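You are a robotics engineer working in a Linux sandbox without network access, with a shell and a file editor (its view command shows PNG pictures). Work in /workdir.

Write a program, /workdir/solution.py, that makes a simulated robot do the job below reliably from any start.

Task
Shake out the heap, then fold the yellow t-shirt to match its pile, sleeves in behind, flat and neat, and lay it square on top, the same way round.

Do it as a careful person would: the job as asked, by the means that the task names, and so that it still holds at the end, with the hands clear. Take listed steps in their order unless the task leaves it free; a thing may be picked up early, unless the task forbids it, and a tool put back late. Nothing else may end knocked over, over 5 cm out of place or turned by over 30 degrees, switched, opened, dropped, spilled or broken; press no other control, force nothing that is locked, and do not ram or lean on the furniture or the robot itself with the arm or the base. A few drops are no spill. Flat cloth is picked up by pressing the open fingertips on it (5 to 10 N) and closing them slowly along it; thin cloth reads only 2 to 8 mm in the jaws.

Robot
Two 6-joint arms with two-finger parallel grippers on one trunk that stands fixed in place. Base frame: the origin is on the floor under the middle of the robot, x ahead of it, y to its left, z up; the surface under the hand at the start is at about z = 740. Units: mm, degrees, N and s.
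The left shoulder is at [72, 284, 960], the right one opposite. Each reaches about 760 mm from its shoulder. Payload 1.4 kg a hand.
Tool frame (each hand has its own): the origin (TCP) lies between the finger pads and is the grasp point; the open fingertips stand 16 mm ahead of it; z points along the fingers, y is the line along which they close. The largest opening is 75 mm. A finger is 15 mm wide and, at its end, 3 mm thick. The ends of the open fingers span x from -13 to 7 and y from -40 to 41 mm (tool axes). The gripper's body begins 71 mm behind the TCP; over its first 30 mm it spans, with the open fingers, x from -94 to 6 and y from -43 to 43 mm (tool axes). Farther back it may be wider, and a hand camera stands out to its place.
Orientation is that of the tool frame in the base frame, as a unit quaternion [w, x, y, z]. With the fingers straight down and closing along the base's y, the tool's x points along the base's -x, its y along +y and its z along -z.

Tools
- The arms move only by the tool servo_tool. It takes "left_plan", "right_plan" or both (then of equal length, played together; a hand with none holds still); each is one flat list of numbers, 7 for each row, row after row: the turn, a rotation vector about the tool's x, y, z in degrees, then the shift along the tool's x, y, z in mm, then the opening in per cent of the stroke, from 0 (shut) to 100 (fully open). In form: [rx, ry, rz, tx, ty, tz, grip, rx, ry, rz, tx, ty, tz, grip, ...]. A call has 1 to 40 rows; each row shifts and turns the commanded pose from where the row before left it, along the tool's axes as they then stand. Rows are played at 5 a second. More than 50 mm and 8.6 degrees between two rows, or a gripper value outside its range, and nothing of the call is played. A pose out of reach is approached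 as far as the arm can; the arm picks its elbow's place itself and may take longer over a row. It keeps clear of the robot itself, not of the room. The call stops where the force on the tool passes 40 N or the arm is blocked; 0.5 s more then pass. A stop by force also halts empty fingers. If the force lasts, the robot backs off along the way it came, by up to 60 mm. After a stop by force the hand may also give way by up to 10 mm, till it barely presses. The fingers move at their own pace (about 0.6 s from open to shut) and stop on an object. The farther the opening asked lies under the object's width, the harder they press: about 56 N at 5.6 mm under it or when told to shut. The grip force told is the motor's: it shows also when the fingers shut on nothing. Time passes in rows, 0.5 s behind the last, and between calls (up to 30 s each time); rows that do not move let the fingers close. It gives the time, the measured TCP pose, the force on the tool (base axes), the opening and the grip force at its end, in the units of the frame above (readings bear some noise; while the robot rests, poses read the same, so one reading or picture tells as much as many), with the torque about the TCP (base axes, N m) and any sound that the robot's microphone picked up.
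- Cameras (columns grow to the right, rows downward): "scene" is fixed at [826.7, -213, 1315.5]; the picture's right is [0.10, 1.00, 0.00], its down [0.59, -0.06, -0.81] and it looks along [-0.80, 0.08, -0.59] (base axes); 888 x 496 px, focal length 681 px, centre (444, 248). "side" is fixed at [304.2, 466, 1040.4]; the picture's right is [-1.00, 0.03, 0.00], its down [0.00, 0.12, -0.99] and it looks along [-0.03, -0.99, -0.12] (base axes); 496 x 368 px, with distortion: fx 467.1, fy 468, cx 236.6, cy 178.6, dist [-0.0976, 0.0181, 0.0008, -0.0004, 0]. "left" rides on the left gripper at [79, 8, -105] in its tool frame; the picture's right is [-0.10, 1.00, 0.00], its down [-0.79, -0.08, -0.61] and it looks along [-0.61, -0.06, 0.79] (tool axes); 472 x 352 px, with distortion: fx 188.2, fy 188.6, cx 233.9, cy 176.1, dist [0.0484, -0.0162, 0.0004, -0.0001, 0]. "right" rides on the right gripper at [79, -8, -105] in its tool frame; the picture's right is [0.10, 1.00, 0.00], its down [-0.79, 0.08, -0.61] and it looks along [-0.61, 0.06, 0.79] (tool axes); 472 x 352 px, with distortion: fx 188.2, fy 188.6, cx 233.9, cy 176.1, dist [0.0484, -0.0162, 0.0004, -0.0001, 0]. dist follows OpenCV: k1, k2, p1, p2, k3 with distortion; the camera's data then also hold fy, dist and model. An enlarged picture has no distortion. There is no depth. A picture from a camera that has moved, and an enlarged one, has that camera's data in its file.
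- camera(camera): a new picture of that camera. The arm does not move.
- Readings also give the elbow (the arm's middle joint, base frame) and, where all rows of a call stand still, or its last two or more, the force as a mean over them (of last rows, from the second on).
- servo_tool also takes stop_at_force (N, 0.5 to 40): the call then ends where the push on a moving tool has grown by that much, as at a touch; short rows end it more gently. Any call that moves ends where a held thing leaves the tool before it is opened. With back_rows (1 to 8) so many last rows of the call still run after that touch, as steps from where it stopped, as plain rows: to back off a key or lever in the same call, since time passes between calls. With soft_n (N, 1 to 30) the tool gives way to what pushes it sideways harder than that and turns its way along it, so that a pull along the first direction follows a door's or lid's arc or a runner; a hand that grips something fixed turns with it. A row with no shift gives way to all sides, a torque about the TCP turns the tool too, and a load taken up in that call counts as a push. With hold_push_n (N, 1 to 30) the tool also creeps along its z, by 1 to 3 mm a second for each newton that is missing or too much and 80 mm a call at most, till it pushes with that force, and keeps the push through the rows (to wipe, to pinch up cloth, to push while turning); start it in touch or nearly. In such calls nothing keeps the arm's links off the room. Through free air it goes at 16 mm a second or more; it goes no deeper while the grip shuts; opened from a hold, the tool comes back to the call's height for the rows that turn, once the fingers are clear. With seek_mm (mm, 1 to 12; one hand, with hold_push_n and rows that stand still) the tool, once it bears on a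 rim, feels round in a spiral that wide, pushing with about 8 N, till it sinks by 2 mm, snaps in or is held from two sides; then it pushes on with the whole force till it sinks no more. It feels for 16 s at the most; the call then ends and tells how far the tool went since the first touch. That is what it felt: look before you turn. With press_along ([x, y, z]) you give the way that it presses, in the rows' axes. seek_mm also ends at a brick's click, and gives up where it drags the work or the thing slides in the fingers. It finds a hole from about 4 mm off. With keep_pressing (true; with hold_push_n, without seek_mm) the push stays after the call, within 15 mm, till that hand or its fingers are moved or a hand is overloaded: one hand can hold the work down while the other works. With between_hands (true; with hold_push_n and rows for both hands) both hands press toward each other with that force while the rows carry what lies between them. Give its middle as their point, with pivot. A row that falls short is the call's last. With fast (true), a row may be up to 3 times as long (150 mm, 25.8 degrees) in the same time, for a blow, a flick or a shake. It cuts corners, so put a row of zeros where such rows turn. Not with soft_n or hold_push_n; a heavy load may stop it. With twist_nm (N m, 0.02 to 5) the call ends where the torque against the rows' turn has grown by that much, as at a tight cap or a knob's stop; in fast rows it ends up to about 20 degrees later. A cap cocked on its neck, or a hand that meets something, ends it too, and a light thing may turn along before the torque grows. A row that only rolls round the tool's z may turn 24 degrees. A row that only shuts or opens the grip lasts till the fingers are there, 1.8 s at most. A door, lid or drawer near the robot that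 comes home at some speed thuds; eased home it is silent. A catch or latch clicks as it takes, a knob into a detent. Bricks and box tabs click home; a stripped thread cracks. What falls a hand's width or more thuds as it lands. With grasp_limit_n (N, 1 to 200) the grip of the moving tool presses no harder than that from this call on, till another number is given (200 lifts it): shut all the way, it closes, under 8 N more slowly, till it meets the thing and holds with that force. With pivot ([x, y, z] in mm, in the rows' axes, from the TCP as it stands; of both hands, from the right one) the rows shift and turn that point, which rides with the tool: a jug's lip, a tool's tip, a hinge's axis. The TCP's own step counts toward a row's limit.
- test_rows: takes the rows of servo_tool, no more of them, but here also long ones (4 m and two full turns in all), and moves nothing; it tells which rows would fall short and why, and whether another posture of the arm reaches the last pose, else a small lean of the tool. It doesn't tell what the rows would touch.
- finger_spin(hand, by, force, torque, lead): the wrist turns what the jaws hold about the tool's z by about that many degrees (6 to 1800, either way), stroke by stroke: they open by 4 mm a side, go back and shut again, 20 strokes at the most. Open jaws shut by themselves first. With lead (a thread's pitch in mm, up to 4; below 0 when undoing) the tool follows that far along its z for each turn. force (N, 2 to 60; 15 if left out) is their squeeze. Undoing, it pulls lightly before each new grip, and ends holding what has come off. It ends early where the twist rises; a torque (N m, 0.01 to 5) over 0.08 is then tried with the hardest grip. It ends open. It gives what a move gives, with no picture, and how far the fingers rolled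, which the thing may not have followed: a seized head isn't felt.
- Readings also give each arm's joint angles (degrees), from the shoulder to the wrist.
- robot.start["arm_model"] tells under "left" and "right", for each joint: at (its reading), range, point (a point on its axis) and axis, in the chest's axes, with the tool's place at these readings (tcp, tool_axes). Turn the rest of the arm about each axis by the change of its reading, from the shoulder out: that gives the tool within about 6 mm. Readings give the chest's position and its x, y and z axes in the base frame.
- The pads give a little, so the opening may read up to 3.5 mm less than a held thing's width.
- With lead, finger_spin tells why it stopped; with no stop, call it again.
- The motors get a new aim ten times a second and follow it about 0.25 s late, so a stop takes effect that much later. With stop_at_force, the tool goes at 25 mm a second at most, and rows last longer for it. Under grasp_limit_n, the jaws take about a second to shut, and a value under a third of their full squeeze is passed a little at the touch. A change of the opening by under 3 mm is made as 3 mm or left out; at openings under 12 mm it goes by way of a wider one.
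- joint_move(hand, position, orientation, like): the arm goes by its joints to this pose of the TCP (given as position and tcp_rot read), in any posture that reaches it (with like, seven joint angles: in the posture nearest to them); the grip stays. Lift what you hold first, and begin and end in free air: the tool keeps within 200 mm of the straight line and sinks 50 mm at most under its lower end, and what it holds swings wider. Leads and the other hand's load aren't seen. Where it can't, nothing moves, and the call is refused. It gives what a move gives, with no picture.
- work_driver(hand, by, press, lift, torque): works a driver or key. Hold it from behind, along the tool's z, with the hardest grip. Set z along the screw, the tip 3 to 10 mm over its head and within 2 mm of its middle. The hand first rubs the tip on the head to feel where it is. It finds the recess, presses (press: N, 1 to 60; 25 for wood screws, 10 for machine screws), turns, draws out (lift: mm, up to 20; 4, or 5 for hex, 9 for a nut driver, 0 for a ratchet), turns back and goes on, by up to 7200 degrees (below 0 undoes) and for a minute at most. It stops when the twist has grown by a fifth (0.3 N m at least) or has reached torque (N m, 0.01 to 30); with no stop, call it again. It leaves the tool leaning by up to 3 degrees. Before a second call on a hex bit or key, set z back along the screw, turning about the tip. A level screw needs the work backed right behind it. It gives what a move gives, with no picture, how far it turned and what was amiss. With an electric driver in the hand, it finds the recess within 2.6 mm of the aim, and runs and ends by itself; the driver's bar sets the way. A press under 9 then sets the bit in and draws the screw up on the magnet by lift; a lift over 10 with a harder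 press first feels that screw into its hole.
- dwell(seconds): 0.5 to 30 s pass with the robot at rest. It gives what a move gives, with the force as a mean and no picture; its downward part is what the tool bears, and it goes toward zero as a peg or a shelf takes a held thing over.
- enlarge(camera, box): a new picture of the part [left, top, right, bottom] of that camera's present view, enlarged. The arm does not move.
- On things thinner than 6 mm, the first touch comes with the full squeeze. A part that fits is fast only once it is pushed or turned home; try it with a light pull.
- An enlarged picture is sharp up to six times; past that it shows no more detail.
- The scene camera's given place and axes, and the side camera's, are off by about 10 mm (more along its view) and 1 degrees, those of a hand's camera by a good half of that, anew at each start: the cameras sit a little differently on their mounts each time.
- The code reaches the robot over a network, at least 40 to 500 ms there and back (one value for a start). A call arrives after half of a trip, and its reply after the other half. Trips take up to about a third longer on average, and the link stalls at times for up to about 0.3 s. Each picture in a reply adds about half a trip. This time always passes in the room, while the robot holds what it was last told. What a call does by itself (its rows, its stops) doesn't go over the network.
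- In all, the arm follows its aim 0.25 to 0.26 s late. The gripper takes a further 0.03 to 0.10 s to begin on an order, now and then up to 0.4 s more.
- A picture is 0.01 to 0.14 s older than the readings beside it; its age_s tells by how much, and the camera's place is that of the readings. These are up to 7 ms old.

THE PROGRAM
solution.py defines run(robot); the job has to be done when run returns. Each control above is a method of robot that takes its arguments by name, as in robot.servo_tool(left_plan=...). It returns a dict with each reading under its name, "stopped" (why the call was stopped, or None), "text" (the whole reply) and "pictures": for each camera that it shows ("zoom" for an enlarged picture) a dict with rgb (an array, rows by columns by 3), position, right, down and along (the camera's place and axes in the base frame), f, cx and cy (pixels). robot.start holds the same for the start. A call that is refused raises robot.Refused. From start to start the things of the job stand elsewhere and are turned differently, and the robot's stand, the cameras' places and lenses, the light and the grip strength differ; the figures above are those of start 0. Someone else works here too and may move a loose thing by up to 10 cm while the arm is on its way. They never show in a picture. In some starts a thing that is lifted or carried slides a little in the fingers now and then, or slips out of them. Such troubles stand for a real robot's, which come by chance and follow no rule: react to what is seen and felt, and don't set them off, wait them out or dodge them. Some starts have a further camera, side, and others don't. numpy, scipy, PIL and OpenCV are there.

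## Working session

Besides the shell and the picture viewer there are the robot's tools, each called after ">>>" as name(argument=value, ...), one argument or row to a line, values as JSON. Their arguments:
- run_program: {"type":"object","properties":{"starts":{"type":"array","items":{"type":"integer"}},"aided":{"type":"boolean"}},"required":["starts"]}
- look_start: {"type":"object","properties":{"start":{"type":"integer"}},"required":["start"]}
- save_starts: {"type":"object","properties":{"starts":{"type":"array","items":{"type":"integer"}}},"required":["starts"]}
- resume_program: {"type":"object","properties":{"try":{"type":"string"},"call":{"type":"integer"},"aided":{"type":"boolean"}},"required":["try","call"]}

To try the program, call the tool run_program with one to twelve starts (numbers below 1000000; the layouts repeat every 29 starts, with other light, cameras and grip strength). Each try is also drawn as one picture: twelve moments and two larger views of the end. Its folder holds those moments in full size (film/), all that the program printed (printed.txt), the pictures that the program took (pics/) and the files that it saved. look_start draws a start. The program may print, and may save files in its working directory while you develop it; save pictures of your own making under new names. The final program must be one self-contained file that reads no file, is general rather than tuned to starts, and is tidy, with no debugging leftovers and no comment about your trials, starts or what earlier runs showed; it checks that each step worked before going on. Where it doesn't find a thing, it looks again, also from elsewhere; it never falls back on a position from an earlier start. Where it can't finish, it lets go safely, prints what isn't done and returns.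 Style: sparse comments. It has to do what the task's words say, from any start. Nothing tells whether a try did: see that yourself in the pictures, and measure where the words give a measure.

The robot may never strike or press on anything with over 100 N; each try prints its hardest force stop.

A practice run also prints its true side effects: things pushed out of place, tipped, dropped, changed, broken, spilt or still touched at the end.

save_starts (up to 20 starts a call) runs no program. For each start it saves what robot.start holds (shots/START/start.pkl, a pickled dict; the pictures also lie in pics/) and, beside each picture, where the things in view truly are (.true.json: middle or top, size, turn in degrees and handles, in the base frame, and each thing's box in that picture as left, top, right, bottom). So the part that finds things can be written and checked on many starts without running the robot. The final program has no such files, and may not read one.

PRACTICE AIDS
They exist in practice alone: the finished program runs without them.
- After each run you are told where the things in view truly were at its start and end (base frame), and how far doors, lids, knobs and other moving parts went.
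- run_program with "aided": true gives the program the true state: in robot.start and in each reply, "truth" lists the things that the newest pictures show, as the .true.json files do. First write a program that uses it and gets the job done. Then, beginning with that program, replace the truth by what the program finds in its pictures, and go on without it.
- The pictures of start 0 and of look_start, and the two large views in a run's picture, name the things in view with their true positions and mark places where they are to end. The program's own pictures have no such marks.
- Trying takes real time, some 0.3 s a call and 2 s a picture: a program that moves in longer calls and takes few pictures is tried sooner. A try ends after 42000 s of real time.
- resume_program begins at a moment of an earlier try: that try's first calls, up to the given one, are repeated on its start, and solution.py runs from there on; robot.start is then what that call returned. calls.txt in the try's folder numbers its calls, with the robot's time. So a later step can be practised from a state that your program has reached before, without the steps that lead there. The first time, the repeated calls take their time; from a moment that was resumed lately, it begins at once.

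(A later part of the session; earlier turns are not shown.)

```bash
cd /workdir/dev; cat p_rig.py; cat p_geo.py
```

```text
# ---------------------------------------------------------------- moving

BULK = np.array([[82.0, 0, -121], [9, -30, -87], [9, 30, -87], [-80, -30, -90], [-80, 30, -90]])
LEANS = np.array([1.5 * k * sign for k in range(70) for sign in (1, -1)])
BEAM = 175.0
SPHERES = np.array([[-41.0, 0, -140], [-41, 0, -105], [0, 0, -55], [0, 0, -12], [75, 0, -121], [30, 0, -121]])
RADII = np.r_[63, 63, 92, [63.0] * 21, 58, 58, 32, 24, 30, 28]


def reachable(hand, p, R, front=None):
    """Whether the arm takes these poses with its camera and body clear of the table and of the beam that bears the arms."""
    parts = np.asarray(p)[..., None, :] + BULK @ np.swapaxes(R, -1, -2)
    clear = parts[..., 2] > min(TABLE, np.min(p[..., 2])) + 18
    if front is not None:
        clear |= parts[..., :2] @ front[:2] < front[2] - 35
    clear &= (parts[..., 0] > BEAM) | (parts[..., 2] > 930)
    return (slack(hand, p, R) >= 3) & clear.all(-1)


def lean_for(hand, p, stance, front):
    """The stance, leaning as nearly as it does, in which the arm reaches p; None if there is none."""
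    leans = np.clip(stance[0] + LEANS, -50, 100)
    for most in (108, 90):
        side, roll = np.clip(stance[1:], [-75, -most], [75, most])
        good = reachable(hand, p, axes_of(hand, p, (leans, side, roll)), front)
        if good.any():
            return np.array([leans[good.argmax()], side, roll])


def within_reach(hand, p, stance, front):
    """The nearest pose that the arm reaches: first by leaning the tool, then by falling short."""
    p = np.array(p, float)
    for _ in range(80):
        found = lean_for(hand, p, stance, front)
        if found is not None:
            return p, found
        out = p - BASE[hand]
        p = p + 4 * (X if p[0] < BEAM + 40 else unit(out) * np.sign(400 - np.linalg.norm(out)))
    raise Failed("a pose lies out of reach")


def skeleton(hand, p, R):
    """The middles of spheres that cover the arm and the hand."""
    q = inverse(hand, p, R)[0]
    M = rot(UP, q[0])
    joints = [BASE[hand] - 70 * UP, BASE[hand] + 20 * M[:, 0]]
    for angle, link in zip(q[1:4], LINKS):
        M = M @ rot(Y, angle)
        joints.append(joints[-1] + M @ link)
    return np.vstack([*np.linspace(joints[:-1], joints[1:], 6), p + SPHERES @ R.T])


def clearance(arms, overlap=0):
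    """The gap between two skeletons; the hands are slimmer than their spheres, which may overlap."""
    gaps = cdist(*arms) - RADII - RADII[:, None]
    gaps[-len(SPHERES):, -len(SPHERES):] += overlap
    return gaps.min()


def beam_gap(arm):
    gaps = np.hypot(*np.maximum(arm[:, ::2] - [BEAM - 5, 840], 0).T) - RADII
    return gaps[arm[:, 0] > 100].min()


def gap(poses):
    return clearance([skeleton(h, *poses[h]) for h in BASE], 18)


def polar(hand, head, radius, z):
    return np.r_[BASE[hand][:2] + radius * toward(head), z]


class Rig:
    def __init__(self, robot):
        self.robot, self.last = robot, robot.start
        self.cal = {h: Calibration(h) for h in BASE}
        self.front = None
        self.command = {h: self.reading(h) for h in BASE}
        self.grip = {h: min(100.0, robot.start[h + "_opening"] / 0.75) for h in BASE}

    def reading(self, hand):
        w, x, y, z = self.last[hand + "_tcp_rot"]
        R = Rotation.from_quat([x, y, z, w]).as_matrix()
        return self.last[hand + "_position"] + R @ TCP_TO_TIP, R

    def position(self, hand):
        return self.cal[hand].true_pose(*self.reading(hand))[0]

    def target(self, hand):
        p, R = self.cal[hand].true_pose(*self.command[hand])
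        return p, stance_of(hand, p, R)

    def lag(self, hand):
        return self.position(hand) - self.target(hand)[0]

    def force(self, hand):
        return np.array(self.last[hand + "_ft_force"], float)

    def opening(self, hand):
        return self.last[hand + "_opening"]

    def plan(self, paths, speed, turn):
        """Pose and grip of each hand, step by step. A path's points are (position, stance, grip); None keeps the one before."""
        now, steps = {h: np.r_[(*self.target(h), self.grip[h])] for h in paths}, []
        for points in zip(*paths.values()):
            ends = {}
            for h, (p, stance, grip, *_) in zip(paths, points):
                p, stance = within_reach(h, now[h][:3] if p is None else p, now[h][3:6] if stance is None else stance, self.front)
                ends[h] = np.r_[p, stance, now[h][6] if grip is None else grip]
            count = max([1, *points[0][3:]] + [np.linalg.norm((ends[h] - now[h])[:3]) / speed for h in paths]
                        + [(np.linalg.norm((ends[h] - now[h])[3:6])) / turn for h in paths])
            for k in np.linspace(0, 1, int(np.ceil(count - 0.05)) + 1)[1:]:
                steps.append(self.step({h: now[h] + k * (ends[h] - now[h]) for h in paths}))
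            now = ends
        return steps

    def step(self, states):
        """Poses and grips for one step; the left hand leans farther where it has to duck under the right arm."""
        options = []
        for duck in (0, 5, 10, 17, 25, 35):
            options.append({})
            for h, state in states.items():
                p, stance = within_reach(h, state[:3], state[3:6] + duck * X * (h == "left"), self.front)
                options[-1][h] = self.cal[h].read_pose(p, axes_of(h, p, stance)), state[6]
            if self.gap_at(options[-1]) > 16:
                return options[-1]
        best = max(options, key=self.gap_at)
        if self.gap_at(best) < min(-4, gap(self.command) - 5):
            raise Stopped("the arms would come too close")
        return best

    def gap_at(self, step):
        return gap({**self.command, **{h: pose for h, (pose, _) in step.items()}})

    def rows(self, steps):
        """The steps split as finely as the robot asks, and the servo rows for as many as one call takes."""
        now, fine, rows = dict(self.command), [], {h: [] for h in steps[0]}
        for step in steps:
            moves = {h: (p - now[h][0], rotvec(now[h][1].T @ R)) for h, ((p, R), _) in step.items()}
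            parts = 1 + int(np.max(np.linalg.norm(list(moves.values()), axis=2) / [140, 25]))
            for _ in range(parts):
                for h, move in moves.items():
                    (p, R), (shift, spin) = now[h], np.divide(move, parts)
                    rows[h].append([*spin, *(R.T @ shift + TCP_TO_TIP - turned(spin) @ TCP_TO_TIP), step[h][1]])
                    now[h] = p + shift, R @ turned(spin)
                fine.append({h: (now[h], step[h][1]) for h in step})
        return fine, {h + "_plan": np.ravel(r[:40]).tolist() for h, r in rows.items()}

    def room(self, **paths):
        """The least gap between the arms on the way."""
        try:
            return min(map(self.gap_at, self.plan(paths, 55.0, 12.0)))
        except Failed:
            return -np.inf

    def possible(self, **paths):
        try:
            return "fall short" not in self.robot.test_rows(**self.rows(self.plan(paths, 110.0, 24.0))[1])["text"]
        except (Failed, self.robot.Refused):
            return False

    def go(self, speed=60.0, turn=12.0, guard=None, **paths):
        """Moves one or both hands; raises Stopped if the motion is cut short."""
        steps = self.plan(paths, speed, turn)
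        while steps:
            steps, plans = self.rows(steps)
            rows = np.reshape(list(plans.values()), (-1, 7))
            fast = np.linalg.norm(rows[:, :3], axis=1).max() > 8.5 or np.linalg.norm(rows[:, 3:6], axis=1).max() > 49
            self.last = self.robot.servo_tool(fast=bool(fast), **plans, **({"stop_at_force": guard} if guard else {}))
            short = re.search(r"as far as the arm can: row (\d+).*short by ([\d.]+) mm", self.last["text"])
            done = min(int(short.group(1)) if short else 40, len(steps))
            for h, (pose, grip) in steps[done - 1].items():
                self.command[h], self.grip[h] = pose, grip
            if why := self.last["stopped"]:
                for h in paths:
                    self.grip[h] = 0.0 if self.opening(h) < 12 else min(100.0, self.opening(h) / 0.75)
                    self.settle(h)
                raise Stopped(why)
            for h in re.findall(r"(left|right) hand out of reach", self.last["text"]):
                self.settle(h)
            if short and float(short.group(2)) > 20:
                raise Stopped("a pose was out of reach")
            steps = steps[done:]

    def settle(self, hand):
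        """Commands the pose in which the hand stands, since after a motion was cut short the command is not known."""
        self.command[hand] = self.reading(hand)
        with suppress(self.robot.Refused):
            self.last = self.robot.joint_move(hand=hand, position=self.last[hand + "_position"], orientation=self.last[hand + "_tcp_rot"],
                                              like=self.last[hand + "_joint angles"])

    def view(self, hand):
        return self.cal[hand].correct(View(self.robot.camera(camera=hand)["pictures"][hand], hand))

    def look(self, hand, p, stance):
        self.go(**{hand: [(p, stance, 100), (None, None, None)]})
        return self.view(hand)

    def park(self, hand):
        self.go(**{hand: [(PARKED[hand], (10, 0, 0), 100)]})

    def calibrate(self):
        self.park("left")
        views = [self.look("right", polar("right", *pose[:3]), pose[3:]) for pose in SURVEY["right"]]
        self.park("right")
        views += [self.look("left", polar("left", *pose[:3]), pose[3:]) for pose in SURVEY["left"]]
        self.park("left")
        self.fit = calibrate(self.cal, views)
        return views


PARKED = {"left": np.array([310.0, 290.0, 985.0]), "right": np.array([280.0, -400.0, 995.0])}
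# heading, radius, height; lean, side lean, roll
SURVEY = {
    "right": [(-30, 230, 985, 0, 0, 0), (-25, 330, 995, 5, 15, -50), (-22, 465, 955, 10, 20, -95), (-8, 545, 935, 25, 0, -60),
              (5, 570, 965, 35, -15, 0), (22, 485, 985, 22, -15, 50), (25, 365, 995, 10, -25, 95), (10, 265, 1025, 10, 0, 45),
              (0, 310, 1125, 32, 0, 0), (15, 175, 965, 15, 20, -20), (-15, 205, 925, 10, -20, 25), (0, 325, 925, -15, 0, 0)],
    "left": [(-45, 385, 985, 15, 0, 0), (-42, 525, 965, 25, -20, 60), (-48, 590, 965, 35, -10, 100), (-55, 610, 950, 40, 10, 10),
             (-62, 550, 975, 28, 20, -50), (-62, 445, 1035, 25, 10, -95), (-55, 410, 1115, 38, -15, -20), (-52, 485, 895, 15, 0, 25)],
}
import copy
import itertools
import re
from collections import namedtuple
from contextlib import suppress

import cv2
import numpy as np
from scipy import ndimage
from scipy.optimize import least_squares, minimize
from scipy.spatial.distance import cdist
from scipy.spatial.transform import Rotation

TABLE = 740.0
X, Y, UP = np.eye(3)
BASE = {"left": np.array([60.0, 300.0, 960.0]), "right": np.array([60.0, -300.0, 960.0])}
UPPER, FORE, ELBOW_KINK = 264.0, 252.2, 13.76
LINKS = np.array([[0, 0, UPPER], [-60.0, 0, 245.0], [0, 0, 74.0]])
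# A hand's position is the point between its fingertips; all offsets are in tool axes.
TCP_TO_TIP = np.array([-3.0, 0.0, 16.0])
WRIST_TO_TIP = np.array([41.0, 0.0, 182.4])
FINGERTIPS = np.array([[7.3, -40.0, 0.0], [7.3, 40.0, 0.0]])


class Failed(Exception):
    pass


class Stopped(Failed):
    pass


class OutOfReach(Failed):
    pass


# ---------------------------------------------------------------- geometry

def unit(v):
    v = np.asarray(v, float)
    return v / (np.linalg.norm(v) + 1e-12)


def rot(axis, deg):
    if np.ndim(deg):
        return turned(np.outer(deg, unit(axis)))
    return cv2.Rodrigues(unit(axis) * np.radians(deg))[0]


def rotvec(R):
    return np.degrees(Rotation.from_matrix(R).as_rotvec())


def turned(deg):
    return Rotation.from_rotvec(np.radians(deg)).as_matrix()


def heading(v):
    return np.degrees(np.arctan2(v[1], v[0]))


def toward(deg):
    return np.array([np.cos(np.radians(deg)), np.sin(np.radians(deg))])


def wrap(deg, period=360.0):
    return (deg + period / 2) % period - period / 2


def left_of(v):
    return np.array([-v[1], v[0]])


def at(xy, height=0.0):
    return np.array([xy[0], xy[1], TABLE + height])


def radial(hand, p):
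    return heading(np.asarray(p[:2]) - BASE[hand][:2])


def axes_of(hand, p, stance):
    """Tool axes for a stance: (lean outward from straight down, lean sideways, roll)."""
    lean, side, roll = stance
    return rot(UP, radial(hand, p)) @ rot(Y, 180 - lean) @ rot(X, -side) @ rot(UP, roll)


def stance_of(hand, p, R):
    M = rot(UP, -radial(hand, p)) @ R
    lean = np.degrees(np.arctan2(M[0, 2], -M[2, 2]))
    return np.array([lean, np.degrees(np.arcsin(np.clip(M[1, 2], -1, 1))), np.degrees(np.arctan2(M[1, 0], M[1, 1]))])


def forward(hand, q):
    R = rot(UP, q[0])
    p = BASE[hand] + R @ [20.0, 0, 0]
    for angle, link in zip(q[1:4], LINKS):
        R = R @ rot(Y, angle)
        p = p + R @ link
    R = R @ rot(X, -q[4]) @ rot(UP, q[5])
    return p + R @ WRIST_TO_TIP, R


def inverse(hand, p, R):
    """Joint angles for a pose (or many), and by how many mm the arm could still stretch."""
    wx, wy, wz = (p - R @ WRIST_TO_TIP - BASE[hand]).T
    base = np.arctan2(wy, wx)
    x, y, up = np.moveaxis(R, (-2, -1), (0, 1))
    out, across = x * np.cos(base) + y * np.sin(base), y * np.cos(base) - x * np.sin(base)
    pitch = np.arctan2(out[2], up[2]) % (2 * np.pi)
    r = np.hypot(wx, wy) - 20 - 74 * np.sin(pitch)
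    h = wz - 74 * np.cos(pitch)
    d = np.hypot(r, h)
    bend = np.arccos(np.clip((d * d - UPPER ** 2 - FORE ** 2) / (2 * UPPER * FORE), -1, 1))
    shoulder = np.arctan2(r, h) - np.arctan2(FORE * np.sin(bend), UPPER + FORE * np.cos(bend))
    elbow = bend + np.radians(ELBOW_KINK)
    unrolled = out * np.cos(pitch) - up * np.sin(pitch)
    wrist = pitch - shoulder - elbow, np.arcsin(np.clip(across[2], -1, 1)), np.arctan2(-unrolled[1], unrolled[0])
    return np.degrees([base, shoulder, elbow, *wrist]), UPPER + FORE - d


def slack(hand, p, R):
    """Margin to the nearest limit of reach or of a joint; negative when out of reach."""
    q, spare = inverse(hand, p, R)
    return np.min([0.7 * spare, 118 - q[1], q[1] + 55, 155 - q[2], 88 - abs(q[3]), 88 - abs(q[4]), 116 - abs(q[5])], axis=0)


# ---------------------------------------------------------------- cameras

def orthonormal(M):
    u, _, vt = np.linalg.svd(M)
    return u @ vt


def nominal_mount(hand):
    s = 1.0 if hand == "left" else -1.0
    axes = np.array([[-0.0995 * s, 0.995, 0.0], [-0.787, -0.079 * s, -0.612], [-0.609, -0.061 * s, 0.791]])
    return np.array([82.0, 7.5 * s, -121.0]), orthonormal(axes.T)


class View:
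    def __init__(self, picture, hand):
        self.hand = hand
        self.rgb = np.ascontiguousarray(picture["rgb"])
        self.K = np.array([[picture["f"], 0, picture["cx"]], [0, picture.get("fy", picture["f"]), picture["cy"]], [0, 0, 1.0]])
        self.dist = np.zeros(5) if picture.get("dist") is None else np.asarray(picture["dist"], float)
        self.p = np.asarray(picture["position"], float)
        self.R = orthonormal(np.column_stack([picture["right"], picture["down"], picture["along"]]))
        place, axes = nominal_mount(hand)
        tool = self.R @ axes.T
        self.q = inverse(hand, self.p - tool @ place, tool)[0]

    def project(self, points):
        c = (np.asarray(points, float) - self.p) @ self.R
        z = np.maximum(c[..., 2], 1e-6)
        x, y = c[..., 0] / z, c[..., 1] / z
        r2 = x * x + y * y
        k1, k2, p1, p2 = self.dist[:4]
        s = 1 + k1 * r2 + k2 * r2 * r2
        u = self.K[0, 0] * (x * s + 2 * p1 * x * y + p2 * (r2 + 2 * x * x)) + self.K[0, 2]
        v = self.K[1, 1] * (y * s + p1 * (r2 + 2 * y * y) + 2 * p2 * x * y) + self.K[1, 2]
        return np.where((r2 < 2.6)[..., None], np.stack([u, v], -1), -1000.0)

    def bearings(self, pixels):
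        xy = cv2.undistortPoints(np.asarray(pixels, float).reshape(-1, 1, 2), self.K, self.dist).reshape(-1, 2)
        b = np.column_stack([xy, np.ones(len(xy))])
        return b / np.linalg.norm(b, axis=1, keepdims=True)

    def on_plane(self, pixels, height=0.0):
        rays = self.bearings(pixels) @ self.R.T if len(pixels) else np.zeros((0, 3))
        return self.p[:2] + rays[:, :2] * ((TABLE + height - self.p[2]) / np.minimum(rays[:, 2:], -1e-3))


class Calibration:
    """Joint offsets, sag under gravity and the camera's seat, found from the hand's own pictures."""

    SPREAD = np.r_[1.5, 0.03, 0.8, 1.8, 1.5, 3.5, [7.0] * 3, [0.4] * 3, 0.02, [0.15] * 3]
    MEAN = np.r_[np.zeros(14), 0.6, -0.55]

    def __init__(self, hand):
        self.hand = hand
        self.x = self.MEAN.copy()
        self.clear = self.colour = None

    def error(self, q):
        s, e, w, yaw = np.radians(q[1:5])
        hand = np.sin(s + e + w) * np.cos(yaw)
        fore = np.sin(s + e - 0.24) + 0.4 * hand
        load = np.array([np.sin(s) + 0.7 * fore, fore, hand, -np.cos(s + e + w) * np.sin(yaw)])
        return self.x[:6] + np.r_[0.0, self.x[12:] * load, 0.0]

    def true_pose(self, p, R):
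        q = inverse(self.hand, p, R)[0]
        return forward(self.hand, q + self.error(q))

    def read_pose(self, p, R):
        q = inverse(self.hand, p, R)[0]
        return forward(self.hand, q - self.error(q))

    def mount(self):
        place, axes = nominal_mount(self.hand)
        return place + self.x[6:9], turned(self.x[9:12]) @ axes

    def correct(self, view):
        p, R = forward(self.hand, view.q + self.error(view.q))
        place, axes = self.mount()
        view.p, view.R, view.clear, view.colour = p + R @ place, R @ axes, self.clear, self.colour
        return view


def calibrate(cals, views):
    """Fits both arms at once so that their pictures agree; the right arm's base defines the frame."""
    tips = {}
    for hand, cal in cals.items():
        own = [v for v in views if v.hand == hand]
        gripper = gripper_mask(own)
        cal.clear = ndimage.binary_erosion(~gripper, iterations=4)
        cal.colour = table_colour(own, cal.clear)
        tips[hand] = own[0].bearings(fingertips(gripper))
    i, j, a, b = matches(views, cals)

    def residuals(x):
        rest = [x[len(x) // 2] * 50]
        for (hand, cal), part in zip(cals.items(), np.split(x, 2)):
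            cal.x = part
            place, axes = cal.mount()
            rest += [*np.cross(FINGERTIPS - place, tips[hand] @ axes.T).ravel() * 3, *(part - cal.MEAN) / cal.SPREAD * 3]
        for v in views:
            cals[v.hand].correct(v)
        P, R = np.array([v.p for v in views]), np.array([v.R for v in views])
        ra, rb = np.einsum("nij,nj->ni", R[i], a), np.einsum("nij,nj->ni", R[j], b)
        na, nb = np.cross(P[i] - P[j], ra), np.cross(P[i] - P[j], rb)
        return 190 * np.sum(na * rb, 1) / np.sqrt(np.sum(na * na + nb * nb, 1) + 1), rest

    x = np.tile(Calibration.MEAN, 2)
    for scale in (4.0, 1.5, 0.7):
        def robust(x):
            off, rest = residuals(x)
            return np.r_[np.sign(off) * scale * np.sqrt(np.log1p((off / scale) ** 2)), rest]
        x = least_squares(robust, x, x_scale=np.tile(Calibration.SPREAD, 2), max_nfev=8).x
    return np.percentile(np.abs(residuals(x)[0]), 40)


def gripper_mask(views):
    """The hand's own parts: what is dark in all the views and joins the lower edge, but not the upper third."""
    light = np.percentile([cv2.GaussianBlur(v.rgb, (3, 3), 0).max(2) for v in views], 85, axis=0)
    h, w = light.shape
    own, room = np.percentile(light[-h // 4:, w // 3:-w // 3], 35), np.percentile(light[:h // 3], 30)
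    for share in (0.48, 0.4, 0.32, 0.24, 0.16):
        labels, _ = ndimage.label(light < own + share * (room - own))
        mask = ndimage.binary_fill_holes(labels == np.bincount(labels[-h // 5:, w // 3:-w // 3].ravel())[1:].argmax() + 1)
        if not mask[:h // 3].any():
            apart = np.abs(np.diff(fingertips(mask), axis=0))[0]
            if 0.42 < apart[0] / views[0].K[0, 0] < 0.75 and 0.03 < apart[1] / apart[0] < 0.15:
                return mask
    raise Failed("a hand camera does not show its fingers")


def fingertips(gripper):
    top = np.where(gripper.any(0), gripper.argmax(0), len(gripper))
    middle = int(np.mean(np.nonzero(top < top.min() + 60)))
    tips = []
    for side in (np.arange(middle), np.arange(middle, len(top))):
        row = top[side].min()
        tips.append([side[top[side] <= row + 2].mean(), row - 1.0])
    return np.array(tips)


def matches(views, cals):
    sift = cv2.SIFT_create(1200, contrastThreshold=0.008)
    found = []
    for v in views:
        points, d = sift.detectAndCompute(cv2.cvtColor(v.rgb, cv2.COLOR_RGB2GRAY), cals[v.hand].clear.astype(np.uint8))
        found.append((v.bearings(np.array([k.pt for k in points]) - 0.25), np.sqrt(d / d.sum(1, keepdims=True))))
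    pairs = []
    for i, (bi, di) in enumerate(found):
        for j, (bj, dj) in enumerate(found[:i]):
            m = np.array([(a.queryIdx, a.trainIdx) for a, b in cv2.BFMatcher().knnMatch(di, dj, k=2) if a.distance < 0.78 * b.distance])
            if len(m) < 12:
                continue
            a, b = bi[m[:, 0]], bj[m[:, 1]]
            _, good = cv2.findEssentialMat(a[:, :2] / a[:, 2:], b[:, :2] / b[:, 2:], np.eye(3), cv2.RANSAC, 0.999, 1 / 190)
            if good is not None and good.sum() >= 10:
                keep = np.nonzero(good.ravel())[0]
                keep = keep[::1 + len(keep) // 50]
                pairs += [(i, j, a[k], b[k]) for k in keep]
    if len(pairs) < 100:
        raise Failed("too few landmarks to calibrate the hand camera")
    return [np.array(column) for column in zip(*pairs)]
```

```bash
cd /workdir/dev; cat p_see.py; cat dv.py
```

```text
# ---------------------------------------------------------------- seeing

CELL = 2.0
ORIGIN = np.array([-40.0, -880.0])
GRID = ORIGIN + CELL * np.stack(np.meshgrid(np.arange(540), np.arange(560), indexing="ij"), -1)


def chroma(rgb):
    logs = np.log(cv2.GaussianBlur(rgb.astype(np.float32), (0, 0), 0.8) + 4)
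    return logs[..., :2] - logs[..., 1:]


def table_colour(views, clear):
    tints = np.vstack([chroma(v.rgb)[clear][::7] for v in views])
    colour = np.median(tints[tints[:, 0] < np.percentile(tints[:, 0], 20)], axis=0)
    for _ in range(4):
        colour = tints[np.linalg.norm(tints - colour, axis=1) < 0.06].mean(0)
    return colour


def classes(view):
    """Per pixel, from 0 to 1: yellow cloth, bare table, red print, blue print."""
    a, b = np.moveaxis(chroma(view.rgb) - view.colour, -1, 0)
    soft = lambda x: np.clip(0.5 + x / 0.08, 0, 1)
    yellow = soft(np.minimum.reduce([a - 0.19, b - 0.05, 0.32 + 0.6 * b - a]))
    table = soft(np.minimum(0.15 - a, b + 0.12))
    return np.dstack([yellow, table, soft(a - 0.62 - 0.7 * np.maximum(b, 0)), soft(np.minimum(-0.27 - b, 0.45 - a))]).astype(np.float32)


def disc(mm):
    size = 2 * int(mm / CELL) + 1
    return cv2.getStructuringElement(cv2.MORPH_ELLIPSE, (size, size))


def grown(mask, mm):
    return (cv2.dilate if mm > 0 else cv2.erode)(mask.astype(np.uint8), disc(abs(mm))) > 0


def pieces(mask, least=1500.0):
    labels, count = ndimage.label(mask)
    areas = np.bincount(labels.ravel())[1:] * CELL ** 2
    return [labels == k + 1 for k in np.argsort(-areas) if areas[k] >= least]


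def sample(field, points):
    cells = np.moveaxis((np.asarray(points, float) - ORIGIN) / CELL, -1, 0)
    return ndimage.map_coordinates(field.astype(np.float32), cells.reshape(2, -1), order=1, mode="nearest").reshape(cells.shape[1:])


def outline(mask):
    contours, _ = cv2.findContours(mask.astype(np.uint8), cv2.RETR_EXTERNAL, cv2.CHAIN_APPROX_NONE)
    return ORIGIN + CELL * max(contours, key=len)[:, 0, ::-1]


def inside(polygon):
    cells = ((np.asarray(polygon) - ORIGIN) / CELL)[:, ::-1]
    return cv2.fillPoly(np.zeros(GRID.shape[:2], np.uint8), [np.round(cells * 8).astype(np.int32)], 1, shift=3) > 0


class TopView:
    """The views drawn onto a level plane. Cloth is what no good view sees as bare table."""

    def __init__(self, views, height=3.0):
        plane = np.dstack([GRID, np.full(GRID.shape[:2], TABLE + height)]).astype(np.float32)
        layers, steep = [], []
        for v in views:
            u, w = np.moveaxis(v.project(plane).astype(np.float32), -1, 0)
            layers.append(cv2.remap(np.dstack([classes(v), v.rgb]), u, w, cv2.INTER_LINEAR))
            ray = plane - v.p
            span = np.linalg.norm(ray, axis=-1)
            steep.append(cv2.remap(v.clear.astype(np.uint8), u, w, cv2.INTER_NEAREST) * (ray[..., 2] / span) ** 2 * 400 / span)
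        layers, steep = np.array(layers), np.array(steep, np.float32)
        weight = (steep / (steep.max(0) + 1e-6)) ** 8
        blend = np.einsum("vij,vijc->ijc", weight, layers) / (weight.sum(0)[..., None] + 1e-6)
        self.quality = steep.max(0)
        self.rgb = blend[..., 4:]
        good = steep > 0.3 * self.quality
        self.table = np.max(layers[..., 1] * good, axis=0) > 0.5
        self.surely_table = np.sum((layers[..., 1] > 0.5) * good, axis=0) > 0.8 * good.sum(0)
        self.yellow, self.red, self.blue = (blend[..., k] > 0.5 for k in (0, 2, 3))
        body = grown(grown((self.yellow | self.blue | self.red) & ~self.table, -3), 3)
        self.cloth = ndimage.binary_fill_holes(grown(grown(body, 6), -6)) & ~self.table


def patch(view, xy, reach, height):
    """The square of a level plane around xy as a view shows it (1 for cloth, -1 for table, else 0), and its points."""
    points = ORIGIN + CELL * (np.stack(np.mgrid[-reach:reach + 1, -reach:reach + 1], -1) + np.round((xy - ORIGIN) / CELL))
    u, w = np.moveaxis(view.project(np.dstack([points, np.full(points.shape[:2], TABLE + height)])).astype(np.float32), -1, 0)
    kinds = classes(view)
    lit = view.rgb.max(2) > 0.25 * np.percentile(view.rgb, 90)
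    return cv2.remap((kinds[..., 0] - kinds[..., 1]) * lit, u, w, cv2.INTER_LINEAR), points


def best_shift(score, cost):
    search = len(score) // 2
    shifts = CELL * np.stack(np.mgrid[-search:search + 1, -search:search + 1], -1)
    best = np.unravel_index(np.argmax(score - (shifts ** 2).sum(-1) * cost), score.shape)
    return shifts[best], score[best]


def misplacement(view, mask, xy, height=3.0):
    """How far the cloth near xy, as a close view shows it, lies from where it was mapped, and how well the two then agree."""
    seen, points = patch(view, xy, 39, height)
    seen = seen[11:-11, 11:-11]
    shift, score = best_shift(cv2.matchTemplate(2 * sample(mask, points) - 1, seen, cv2.TM_CCORR) / (np.abs(seen).sum() + 50), 1e-4)
    return -shift, score


def align(views, mask):
    """Shifts a row of views so that each shows the edges of the flat cloth where its neighbour does."""
    layers, shifts = [], [np.zeros(2)]
    for v in views:
        seen, points = patch(v, GRID[mask].mean(0), 150, 3)
        layers.append(seen * (np.linalg.norm(points - v.p[:2], axis=-1) < v.p[2] - TABLE))
    near = sample(grown(mask, 24), points)
    for first, second in zip(layers, layers[1:]):
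        weight = near * abs(second) * grown(grown(abs(first) > 0.5, 8), -28)
        score = -cv2.matchTemplate(first, second[10:-10, 10:-10], cv2.TM_SQDIFF, mask=weight[10:-10, 10:-10])
        shifts.append(shifts[-1] + best_shift(score, 0.4)[0])
    for v, shift in zip(views, shifts - np.mean(shifts, axis=0)):
        v.p = v.p + np.r_[shift, 0]


def to_rim(mask, xy, way):
    steps = np.arange(0, 100, 1.0)
    return steps[np.r_[sample(mask, xy + np.outer(steps[:-1], way)) < 0.5, True].argmax()]


def from_rim(mask, xy, way, depth):
    return xy + way * (to_rim(mask, xy, way) - depth)


def extreme(points, direction, depth=23.0):
    """The middle of the cloth that lies farthest along a direction."""
    reach = points @ unit(direction)
    tip = points[reach.argmax()]
    return points[(reach > reach.max() - depth) & (np.linalg.norm(points - tip, axis=1) < 100)].mean(0)


def cap(points, tip, depth):
    """The middle of the cloth that lies nearest to a tip."""
    away = np.linalg.norm(points - tip, axis=1)
    return points[away < away.min() + depth].mean(0)


def tip_pairs(mask, lowest):
    """Pairs of tips of a tangled shirt. Two sleeves, or both ends of the hem, cost least: no armpit or long crease parts them."""
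    rim = outline(mask)[::3]
    fill = sample(cv2.filter2D(mask.astype(np.float32), -1, disc(65) / disc(65).sum()), rim) + np.linspace(0, 1e-3, len(rim))
    tips = np.nonzero((fill <= np.where(cdist(rim, rim) < 90, fill, 1).min(1)) & (fill < 0.39))[0]
    for a, b in itertools.permutations(tips, 2):
        arc = (a + np.arange((b - a) % len(rim) + 1)) % len(rim)
        length, outward = np.linalg.norm(rim[a] - rim[b]), left_of(unit(rim[a] - rim[b]))
        hull = cv2.convexHull(np.float32([*rim[arc], *(rim[arc] - 500 * outward)]))
        notch = max(cv2.pointPolygonTest(hull, tuple(p), True) for p in rim[arc])
        crease = length > 320 and ((rim[arc] - rim[a]) @ outward).max() < 30
        blunt, passed = np.maximum(fill[[a, b]] - 0.31, 0).sum(), np.maximum(0.35 - fill[np.intersect1d(arc[1:-1], tips)], 0).sum()
        if length > 150:
            yield min(notch / 16, 2.5) + 2 * crease + 35 * (blunt + passed) + 3 * max(0, -outward @ lowest) ** 2, rim[[a, b]]


def distances(mask):
    """Signed distance to the mask's edge, positive outside."""
    inner, outer = (cv2.distanceTransform(m.astype(np.uint8), cv2.DIST_L2, 5) for m in (mask, ~mask))
    return CELL * np.where(mask, 0.5 - inner, outer - 0.5)


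# Half the outline of a flat t-shirt: across from its middle, and down from beside the neck.
HALF = np.array([(0, 15), (30, 12), (48, 0), (125, 38), (230, 100), (176, 168), (145, 152), (145, 390), (0, 390)], float)
EDGES = ("neck", "neck", "shoulder", "sleeve", "sleeve", "sleeve", "side", "hem")
HEM = HALF[7]
TRACE = [(name, sign, p * [sign, 1]) for sign in (1, -1) for name, a, b in zip(EDGES, HALF, HALF[1:])
         for p in np.linspace(a, b, int(np.linalg.norm(b - a) / 12) + 1, endpoint=False)]
PART, SIDE, POINTS = (np.array(column) for column in zip(*TRACE))


class Shape:
    """A flat t-shirt's place on the table."""

    def __init__(self, neck, down):
        self.neck, self.down, self.across = np.asarray(neck, float), unit(down), left_of(unit(down))

    def place(self, points):
        return self.neck + np.asarray(points, float) @ [self.across, self.down]

    def local(self, points):
        return (points - self.neck) @ np.transpose([self.across, self.down])

    def misfit(self, points):
        return np.minimum(np.abs(self.off[points]), 20).sum() / max(1, points.sum())

    def area(self):
        return inside(self.place(np.vstack([HALF, HALF[::-1] * [-1, 1]])))


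def fit_shirt(mask, axis):
    """The flat t-shirt, lying roughly along that heading, whose outline follows the mask best."""
    field, middle = distances(mask), np.array([0.0, 190.0])
    weight = np.where(PART == "sleeve", 0.5, 1.0)
    centres = GRID[mask].mean(0) + np.mgrid[-72:73:12, -72:73:12].reshape(2, -1).T

    def cost(centres, angle, limit):
        shape = Shape((0, 0), toward(angle))
        off = np.abs(sample(field, centres[:, None] + shape.place(POINTS - middle)))
        return np.minimum(off, limit) @ weight / weight.sum()

    angles = axis + np.r_[-36:37:6, 144:217:6]
    coarse = np.array([cost(centres, angle, 30) for angle in angles])
    starts = np.argsort(coarse.min(1))[:6]
    best = min((minimize(lambda x: cost(x[None, :2], x[2], 20)[0], x, method="Nelder-Mead",
                         options=dict(initial_simplex=x + np.vstack([np.zeros(3), np.diag([6, 6, 3])]), xatol=0.3, fatol=0.02))
                for x in (np.r_[centres[coarse[k].argmin()], angles[k]] for k in starts)), key=lambda r: r.fun)
    shape = Shape(best.x[:2] - toward(best.x[2]) * middle[1], toward(best.x[2]))
    shape.off, shape.share = sample(field, shape.place(POINTS)), mask.sum() / shape.area().sum()
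    shape.error = shape.misfit(SIDE != 0) + 30 * (mask & ~shape.area()).sum() / mask.sum()
    return shape


def refit(shape, mask, sides):
    """The shape followed by its neck, its hem and the sides that still lie open."""
    field, points = distances(mask), POINTS[(abs(POINTS[:, 0]) < 66) | np.isin(SIDE, sides)]
    weight = np.where(points[:, 1] < 20, 4, 1)
    moved = lambda x: Shape(shape.neck + x[:2], toward(heading(shape.down) + x[2]))
    best = minimize(lambda x: np.minimum(np.abs(sample(field, moved(x).place(points))), 20) @ weight / weight.sum(), np.zeros(3), method="Nelder-Mead",
                    options=dict(initial_simplex=np.vstack([np.zeros(3), np.diag([8, 8, 3])]), xatol=0.3, fatol=0.02))
    return moved(best.x)


def front_edge(surface):
    """The table's edge that faces the robot, as a unit normal into the table and its distance."""
    rim = outline(surface)
    best = 0
    for angle in np.arange(-80, 80, 0.5):
        into = toward(angle)
        facing = rim[(sample(surface, rim + 25 * into) > 0.5) & (sample(surface, rim - 25 * into) < 0.5)]
        counts = np.convolve(np.histogram(facing @ into, np.arange(150, 600, 2))[0], np.ones(4), "same")
        if counts.max() > best:
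            best, points = counts.max(), facing[np.abs(facing @ into - 150 - 2 * counts.argmax()) < 6]
    normal = np.linalg.svd(points - points.mean(0), full_matrices=False)[2][1]
    normal *= np.sign(normal @ points[0])
    return np.r_[normal, np.mean(points @ normal)]


class Box:
    """A folded shirt's outline: its middle, the way its collar points, its width and its length."""

    def __init__(self, mask, collar):
        rim = outline(mask)
        angle = cv2.minAreaRect(rim.astype(np.float32))[2]
        self.collar = toward(heading(collar) + wrap(angle - heading(collar), 90))
        self.across = left_of(self.collar)
        low, high = np.percentile(rim @ np.transpose([self.across, self.collar]), [6, 94], axis=0)
        self.middle = (low + high) / 2 @ [self.across, self.collar]
        self.size = high - low
        self.fill = mask.sum() * CELL ** 2 / np.prod(self.size)

    def place(self, across, along):
        return self.middle + across * self.across + along * self.collar

    def moved(self, middle, turn):
        box = copy.copy(self)
        box.middle, box.collar = middle, toward(heading(self.collar) + turn)
        box.across = left_of(box.collar)
        return box

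    def turn_to(self, other):
        return wrap(heading(other.collar) - heading(self.collar))

    def between(self, other, k):
        return self.moved(self.middle + k * (other.middle - self.middle), k * self.turn_to(other))


def nearest(masks, xy):
    if not masks:
        raise Failed("no yellow cloth is to be seen")
    return min(masks, key=lambda m: np.linalg.norm(GRID[m].mean(0) - xy))


def measure(views, near, height, collar=None):
    """The outline of a flat stack of cloth: what covers both the table and the plane of its top."""
    low, top = TopView(views, 0.2 * height), TopView(views, 0.8 * height)
    mask = nearest(pieces(grown(grown(low.cloth & top.cloth, -8), 8), 12000), near)
    red, blue = (GRID[layer & mask] for layer in (top.red, top.blue))
    if collar is None:
        if min(len(red), len(blue)) < 20:
            raise Failed("the print on the pile is not to be seen")
        collar = left_of(np.linalg.svd(blue - blue.mean(0), full_matrices=False)[2][0])
        collar *= np.sign(collar @ (red.mean(0) - blue.mean(0)))
    box = Box(mask, collar)
    box.mask, box.red, box.hidden = mask, red, GRID[grown(mask, 8) & (top.quality == 0)]
    return box


# ================================================================ dev only
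import pickle, time, base64, zlib, os
np.set_printoptions(precision=0, suppress=True, linewidth=200)
LATER = 0
LOG = open("log.txt", "w", buffering=1)
T0 = time.time()


def say(*a):
    print(*a, file=LOG)


def tab(u, v, z):
    return np.array([(u + v) / 2 ** .5, (u - v) / 2 ** .5, z])


def uv(p):
    p = np.array(p, float)
    return np.r_[(p[0] + p[1]) / 2 ** .5, (p[0] - p[1]) / 2 ** .5, p[2:]]


STAND = {s: (0, 0) for s in range(29)}
for ss, d in [((6, 16, 26, 27), (0, 50)), ((1, 8, 28), (50, 0)), ((2, 10), (-50, 50)), ((5,), (-50, 100)), ((19, 21), (-100, 50))]:
    for s in ss:
        STAND[s] = d


class Proxy:
    def __init__(self, robot, count=0):
        self.r, self.n, self.start, self.Refused = robot, count, robot.start, robot.Refused
        self.t = robot.start["time"]
        self.truth = {}
        self.piles = None
        self.both = []
        self.take(robot.start)

    def take(self, r):
        piles = [t for t in r.get("truth", []) if "folded" in t["name"]]
        if piles:
            self.piles = max(piles, key=lambda t: t["centre"][2])
            self.both = piles
        for t in r.get("truth", []):
            self.truth[t["name"]] = t

    @property
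    def shirt(self):
        return self.truth.get("yellow t-shirt")

    def __getattr__(self, name):
        f = getattr(self.r, name)

        def call(**kw):
            t0 = time.time()
            r = f(**kw)
            self.n += 1
            self.take(r)
            if "time" in r:
                self.t = r["time"]
            for l in r.get("text", "").split("\n"):
                if "out of reach" in l or "leant" in l:
                    say("   !! call", self.n, l[:170])
            if r.get("stopped"):
                say("   !! call", self.n, name, "stopped:", r["stopped"])
            return r
        return call


def show(g, tag, *hands):
    for h in hands or ["right"]:
        say("%-8s #%d t=%.1f %s" % (tag, g.robot.n, g.robot.t, h[0]), "uv", uv(g.position(h)), "err", uv(g.reading(h)[0] - g.command[h][0]),
            "F", uv(g.force(h)), "open", g.opening(h), "st", g.target(h)[1])


def show_truth(g, tag):
    t = g.robot.shirt
    if t:
        say("==", tag, "#%d" % g.robot.n, "t=%.0f" % g.robot.t, "top", t.get("top_z"), "open", t.get("lies_open"))


def dump(g, tag, views, **more):
    pickle.dump(dict(views=[v.__dict__ for v in views], truth=g.robot.truth, pile=g.robot.piles, cal={h: c.__dict__ for h, c in g.cal.items()}, **more),
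                open("v%03d_%s.pkl" % (g.robot.n, tag), "wb"))


def packed(v):
    return ("@" + type(v).__name__, v.__dict__) if isinstance(v, (Box, Shape)) else v


def unpacked(v):
    if isinstance(v, tuple) and v and isinstance(v[0], str) and v[0].startswith("@"):
        o = object.__new__(globals()[v[0][1:]])
        o.__dict__.update(v[1])
        return o
    return v


def checkpoint(g, **more):
    state = {k: packed(v) for k, v in g.__dict__.items() if k not in ("robot", "last", "cal", "views")}
    data = dict(n=g.robot.n, start=g.robot.number, rig=state, cal={h: c.__dict__ for h, c in g.cal.items()}, truth=g.robot.truth, piles=g.robot.piles,
                last={k: v for k, v in g.last.items() if k not in ("pictures", "arm_model")}, more={k: packed(v) for k, v in more.items()})
    data = pickle.dumps(data)
    if not FAKE:
        open("c%03d.pkl" % g.robot.n, "wb").write(zlib.compress(data))


def begin(robot):
    if RESUME is None:
        p = Proxy(robot)
        p.number = which(robot)
        return Job(p), {}
    c = pickle.loads(zlib.decompress(base64.b64decode(RESUME)))
    p = Proxy(robot, c["n"])
    p.number = c["start"]
    p.truth = {**c["truth"], **p.truth}
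    p.piles = p.piles or c["piles"]
    p.start = c["last"]
    g = Job(p)
    g.__dict__.update({k: unpacked(v) for k, v in c["rig"].items()})
    for h in g.cal:
        g.cal[h].__dict__.update(c["cal"][h])
    return g, {k: unpacked(v) for k, v in c["more"].items()}


def which(robot):
    table = {0: [270.4, -22.9, 985.1, 264.1, -293.0, 982.9], 1: [272.0, -12.9, 985.1, 293.8, -356.4, 983.1], 2: [269.3, -33.0, 985.1, 318.3, -431.6, 983.5], 3: [302.5, 302.1, 981.9, 263.9, -291.6, 982.4], 4: [271.3, -16.7, 985.3, 262.5, -293.9, 982.7], 5: [305.7, 297.9, 982.8, 280.9, -393.2, 983.1], 6: [269.6, -38.9, 985.6, 261.9, -296.2, 983.0], 7: [272.3, -7.2, 985.1, 242.2, -308.6, 1024.0], 8: [271.4, 11.7, 984.9, 280.1, -277.0, 1032.7], 9: [271.4, 1.0, 985.1, 264.3, -290.9, 982.4], 10: [270.7, -20.7, 985.3, 301.9, -360.0, 983.1], 11: [302.8, 299.7, 982.5, 289.8, -335.6, 983.4], 12: [270.1, -32.7, 985.9, 332.1, -344.9, 984.2], 13: [305.6, 301.1, 982.8, 261.7, -361.6, 982.5], 14: [271.6, -1.0, 984.9, 238.6, -362.8, 982.5], 15: [269.9, -14.0, 984.9, 268.6, -288.4, 1009.7], 16: [271.8, -19.9, 985.8, 253.1, -300.3, 1007.7], 17: [271.5, -20.0, 985.6, 266.0, -383.9, 982.8], 18: [272.0, -2.7, 985.1, 249.2, -304.0, 982.5], 19: [274.4, -46.9, 985.1, 323.9, -392.4, 983.3], 20: [271.8, -31.2, 985.5, 328.2, -380.2, 983.2], 21: [305.8, 297.9, 983.9, 331.4, -370.6, 983.3], 22: [271.6, -0.5, 984.9, 245.4, -373.8, 982.6], 23: [269.1, -39.0, 985.7, 280.1, -357.4, 982.8], 24: [272.4, -19.5, 985.5, 270.3, -323.3, 982.4], 25: [305.5, 300.0, 982.4, 279.1, -435.8, 982.9], 26: [270.7, -21.7, 986.0, 247.5, -304.4, 982.6], 27: [270.0, -33.1, 985.9, 244.1, -372.9, 1005.3], 28: [273.0, -19.0, 985.2, 301.4, -407.8, 983.2]}
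    key = np.array(robot.start["left_position"] + robot.start["right_position"])
    return min(table, key=lambda s: np.linalg.norm(key - table[s]))


FAKE = os.getcwd().startswith("/tmp/fake")


def T(u, v):
    return tab(u, v, 0)[:2]


def H(du, dv):
    return heading(T(du, dv))


def note(g, tag, *what):
    if tag == "views":
        if not FAKE:
            dump(g, what[0], what[1])
        t = g.robot.shirt or {}
        say("==", what[0], "#%d t=%.0f real %.0f" % (g.robot.n, g.robot.t, time.time() - T0), "top", t.get("top_z"), "open", t.get("lies_open"),
            *[(*uv(t["centre"][:2]).round().astype(int).tolist(), round((-45 - t["yaw"]) % 360)) for t in g.robot.both if what[0] == "find"])
    elif tag == "snap":
        if not FAKE:
            g.robot.camera(camera="scene")
    elif tag == "checkpoint":
        checkpoint(g)
    elif tag == "box":
        b = what[0]
        say("    box", uv(b.middle), "theta %.0f" % ((45 - heading(b.collar)) % 360), b.size, "fill %.2f" % b.fill)
    elif what and all(isinstance(w, str) and w in BASE for w in what):
        show(g, tag, *what)
    else:
        say("   ", tag, *[np.round(w, 2) if isinstance(w, (float, np.floating)) else np.array(w) if isinstance(w, list) else w for w in what])


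Hands.note = note


import traceback
_plan=Rig.plan
def plan(g,paths,speed,turn):
    try: return _plan(g,paths,speed,turn)
    except Stopped:
        say('CLOSE',[f.name for f in traceback.extract_stack()[-5:-1]],'gap now',gap(g.command))
        for h in BASE: say('   now',h,uv(g.target(h)[0]),g.target(h)[1])
        for h in paths:
            for pt in paths[h]: say('    ',h,None if pt[0] is None else uv(pt[0]),pt[1])
        raise
Rig.plan=plan
```

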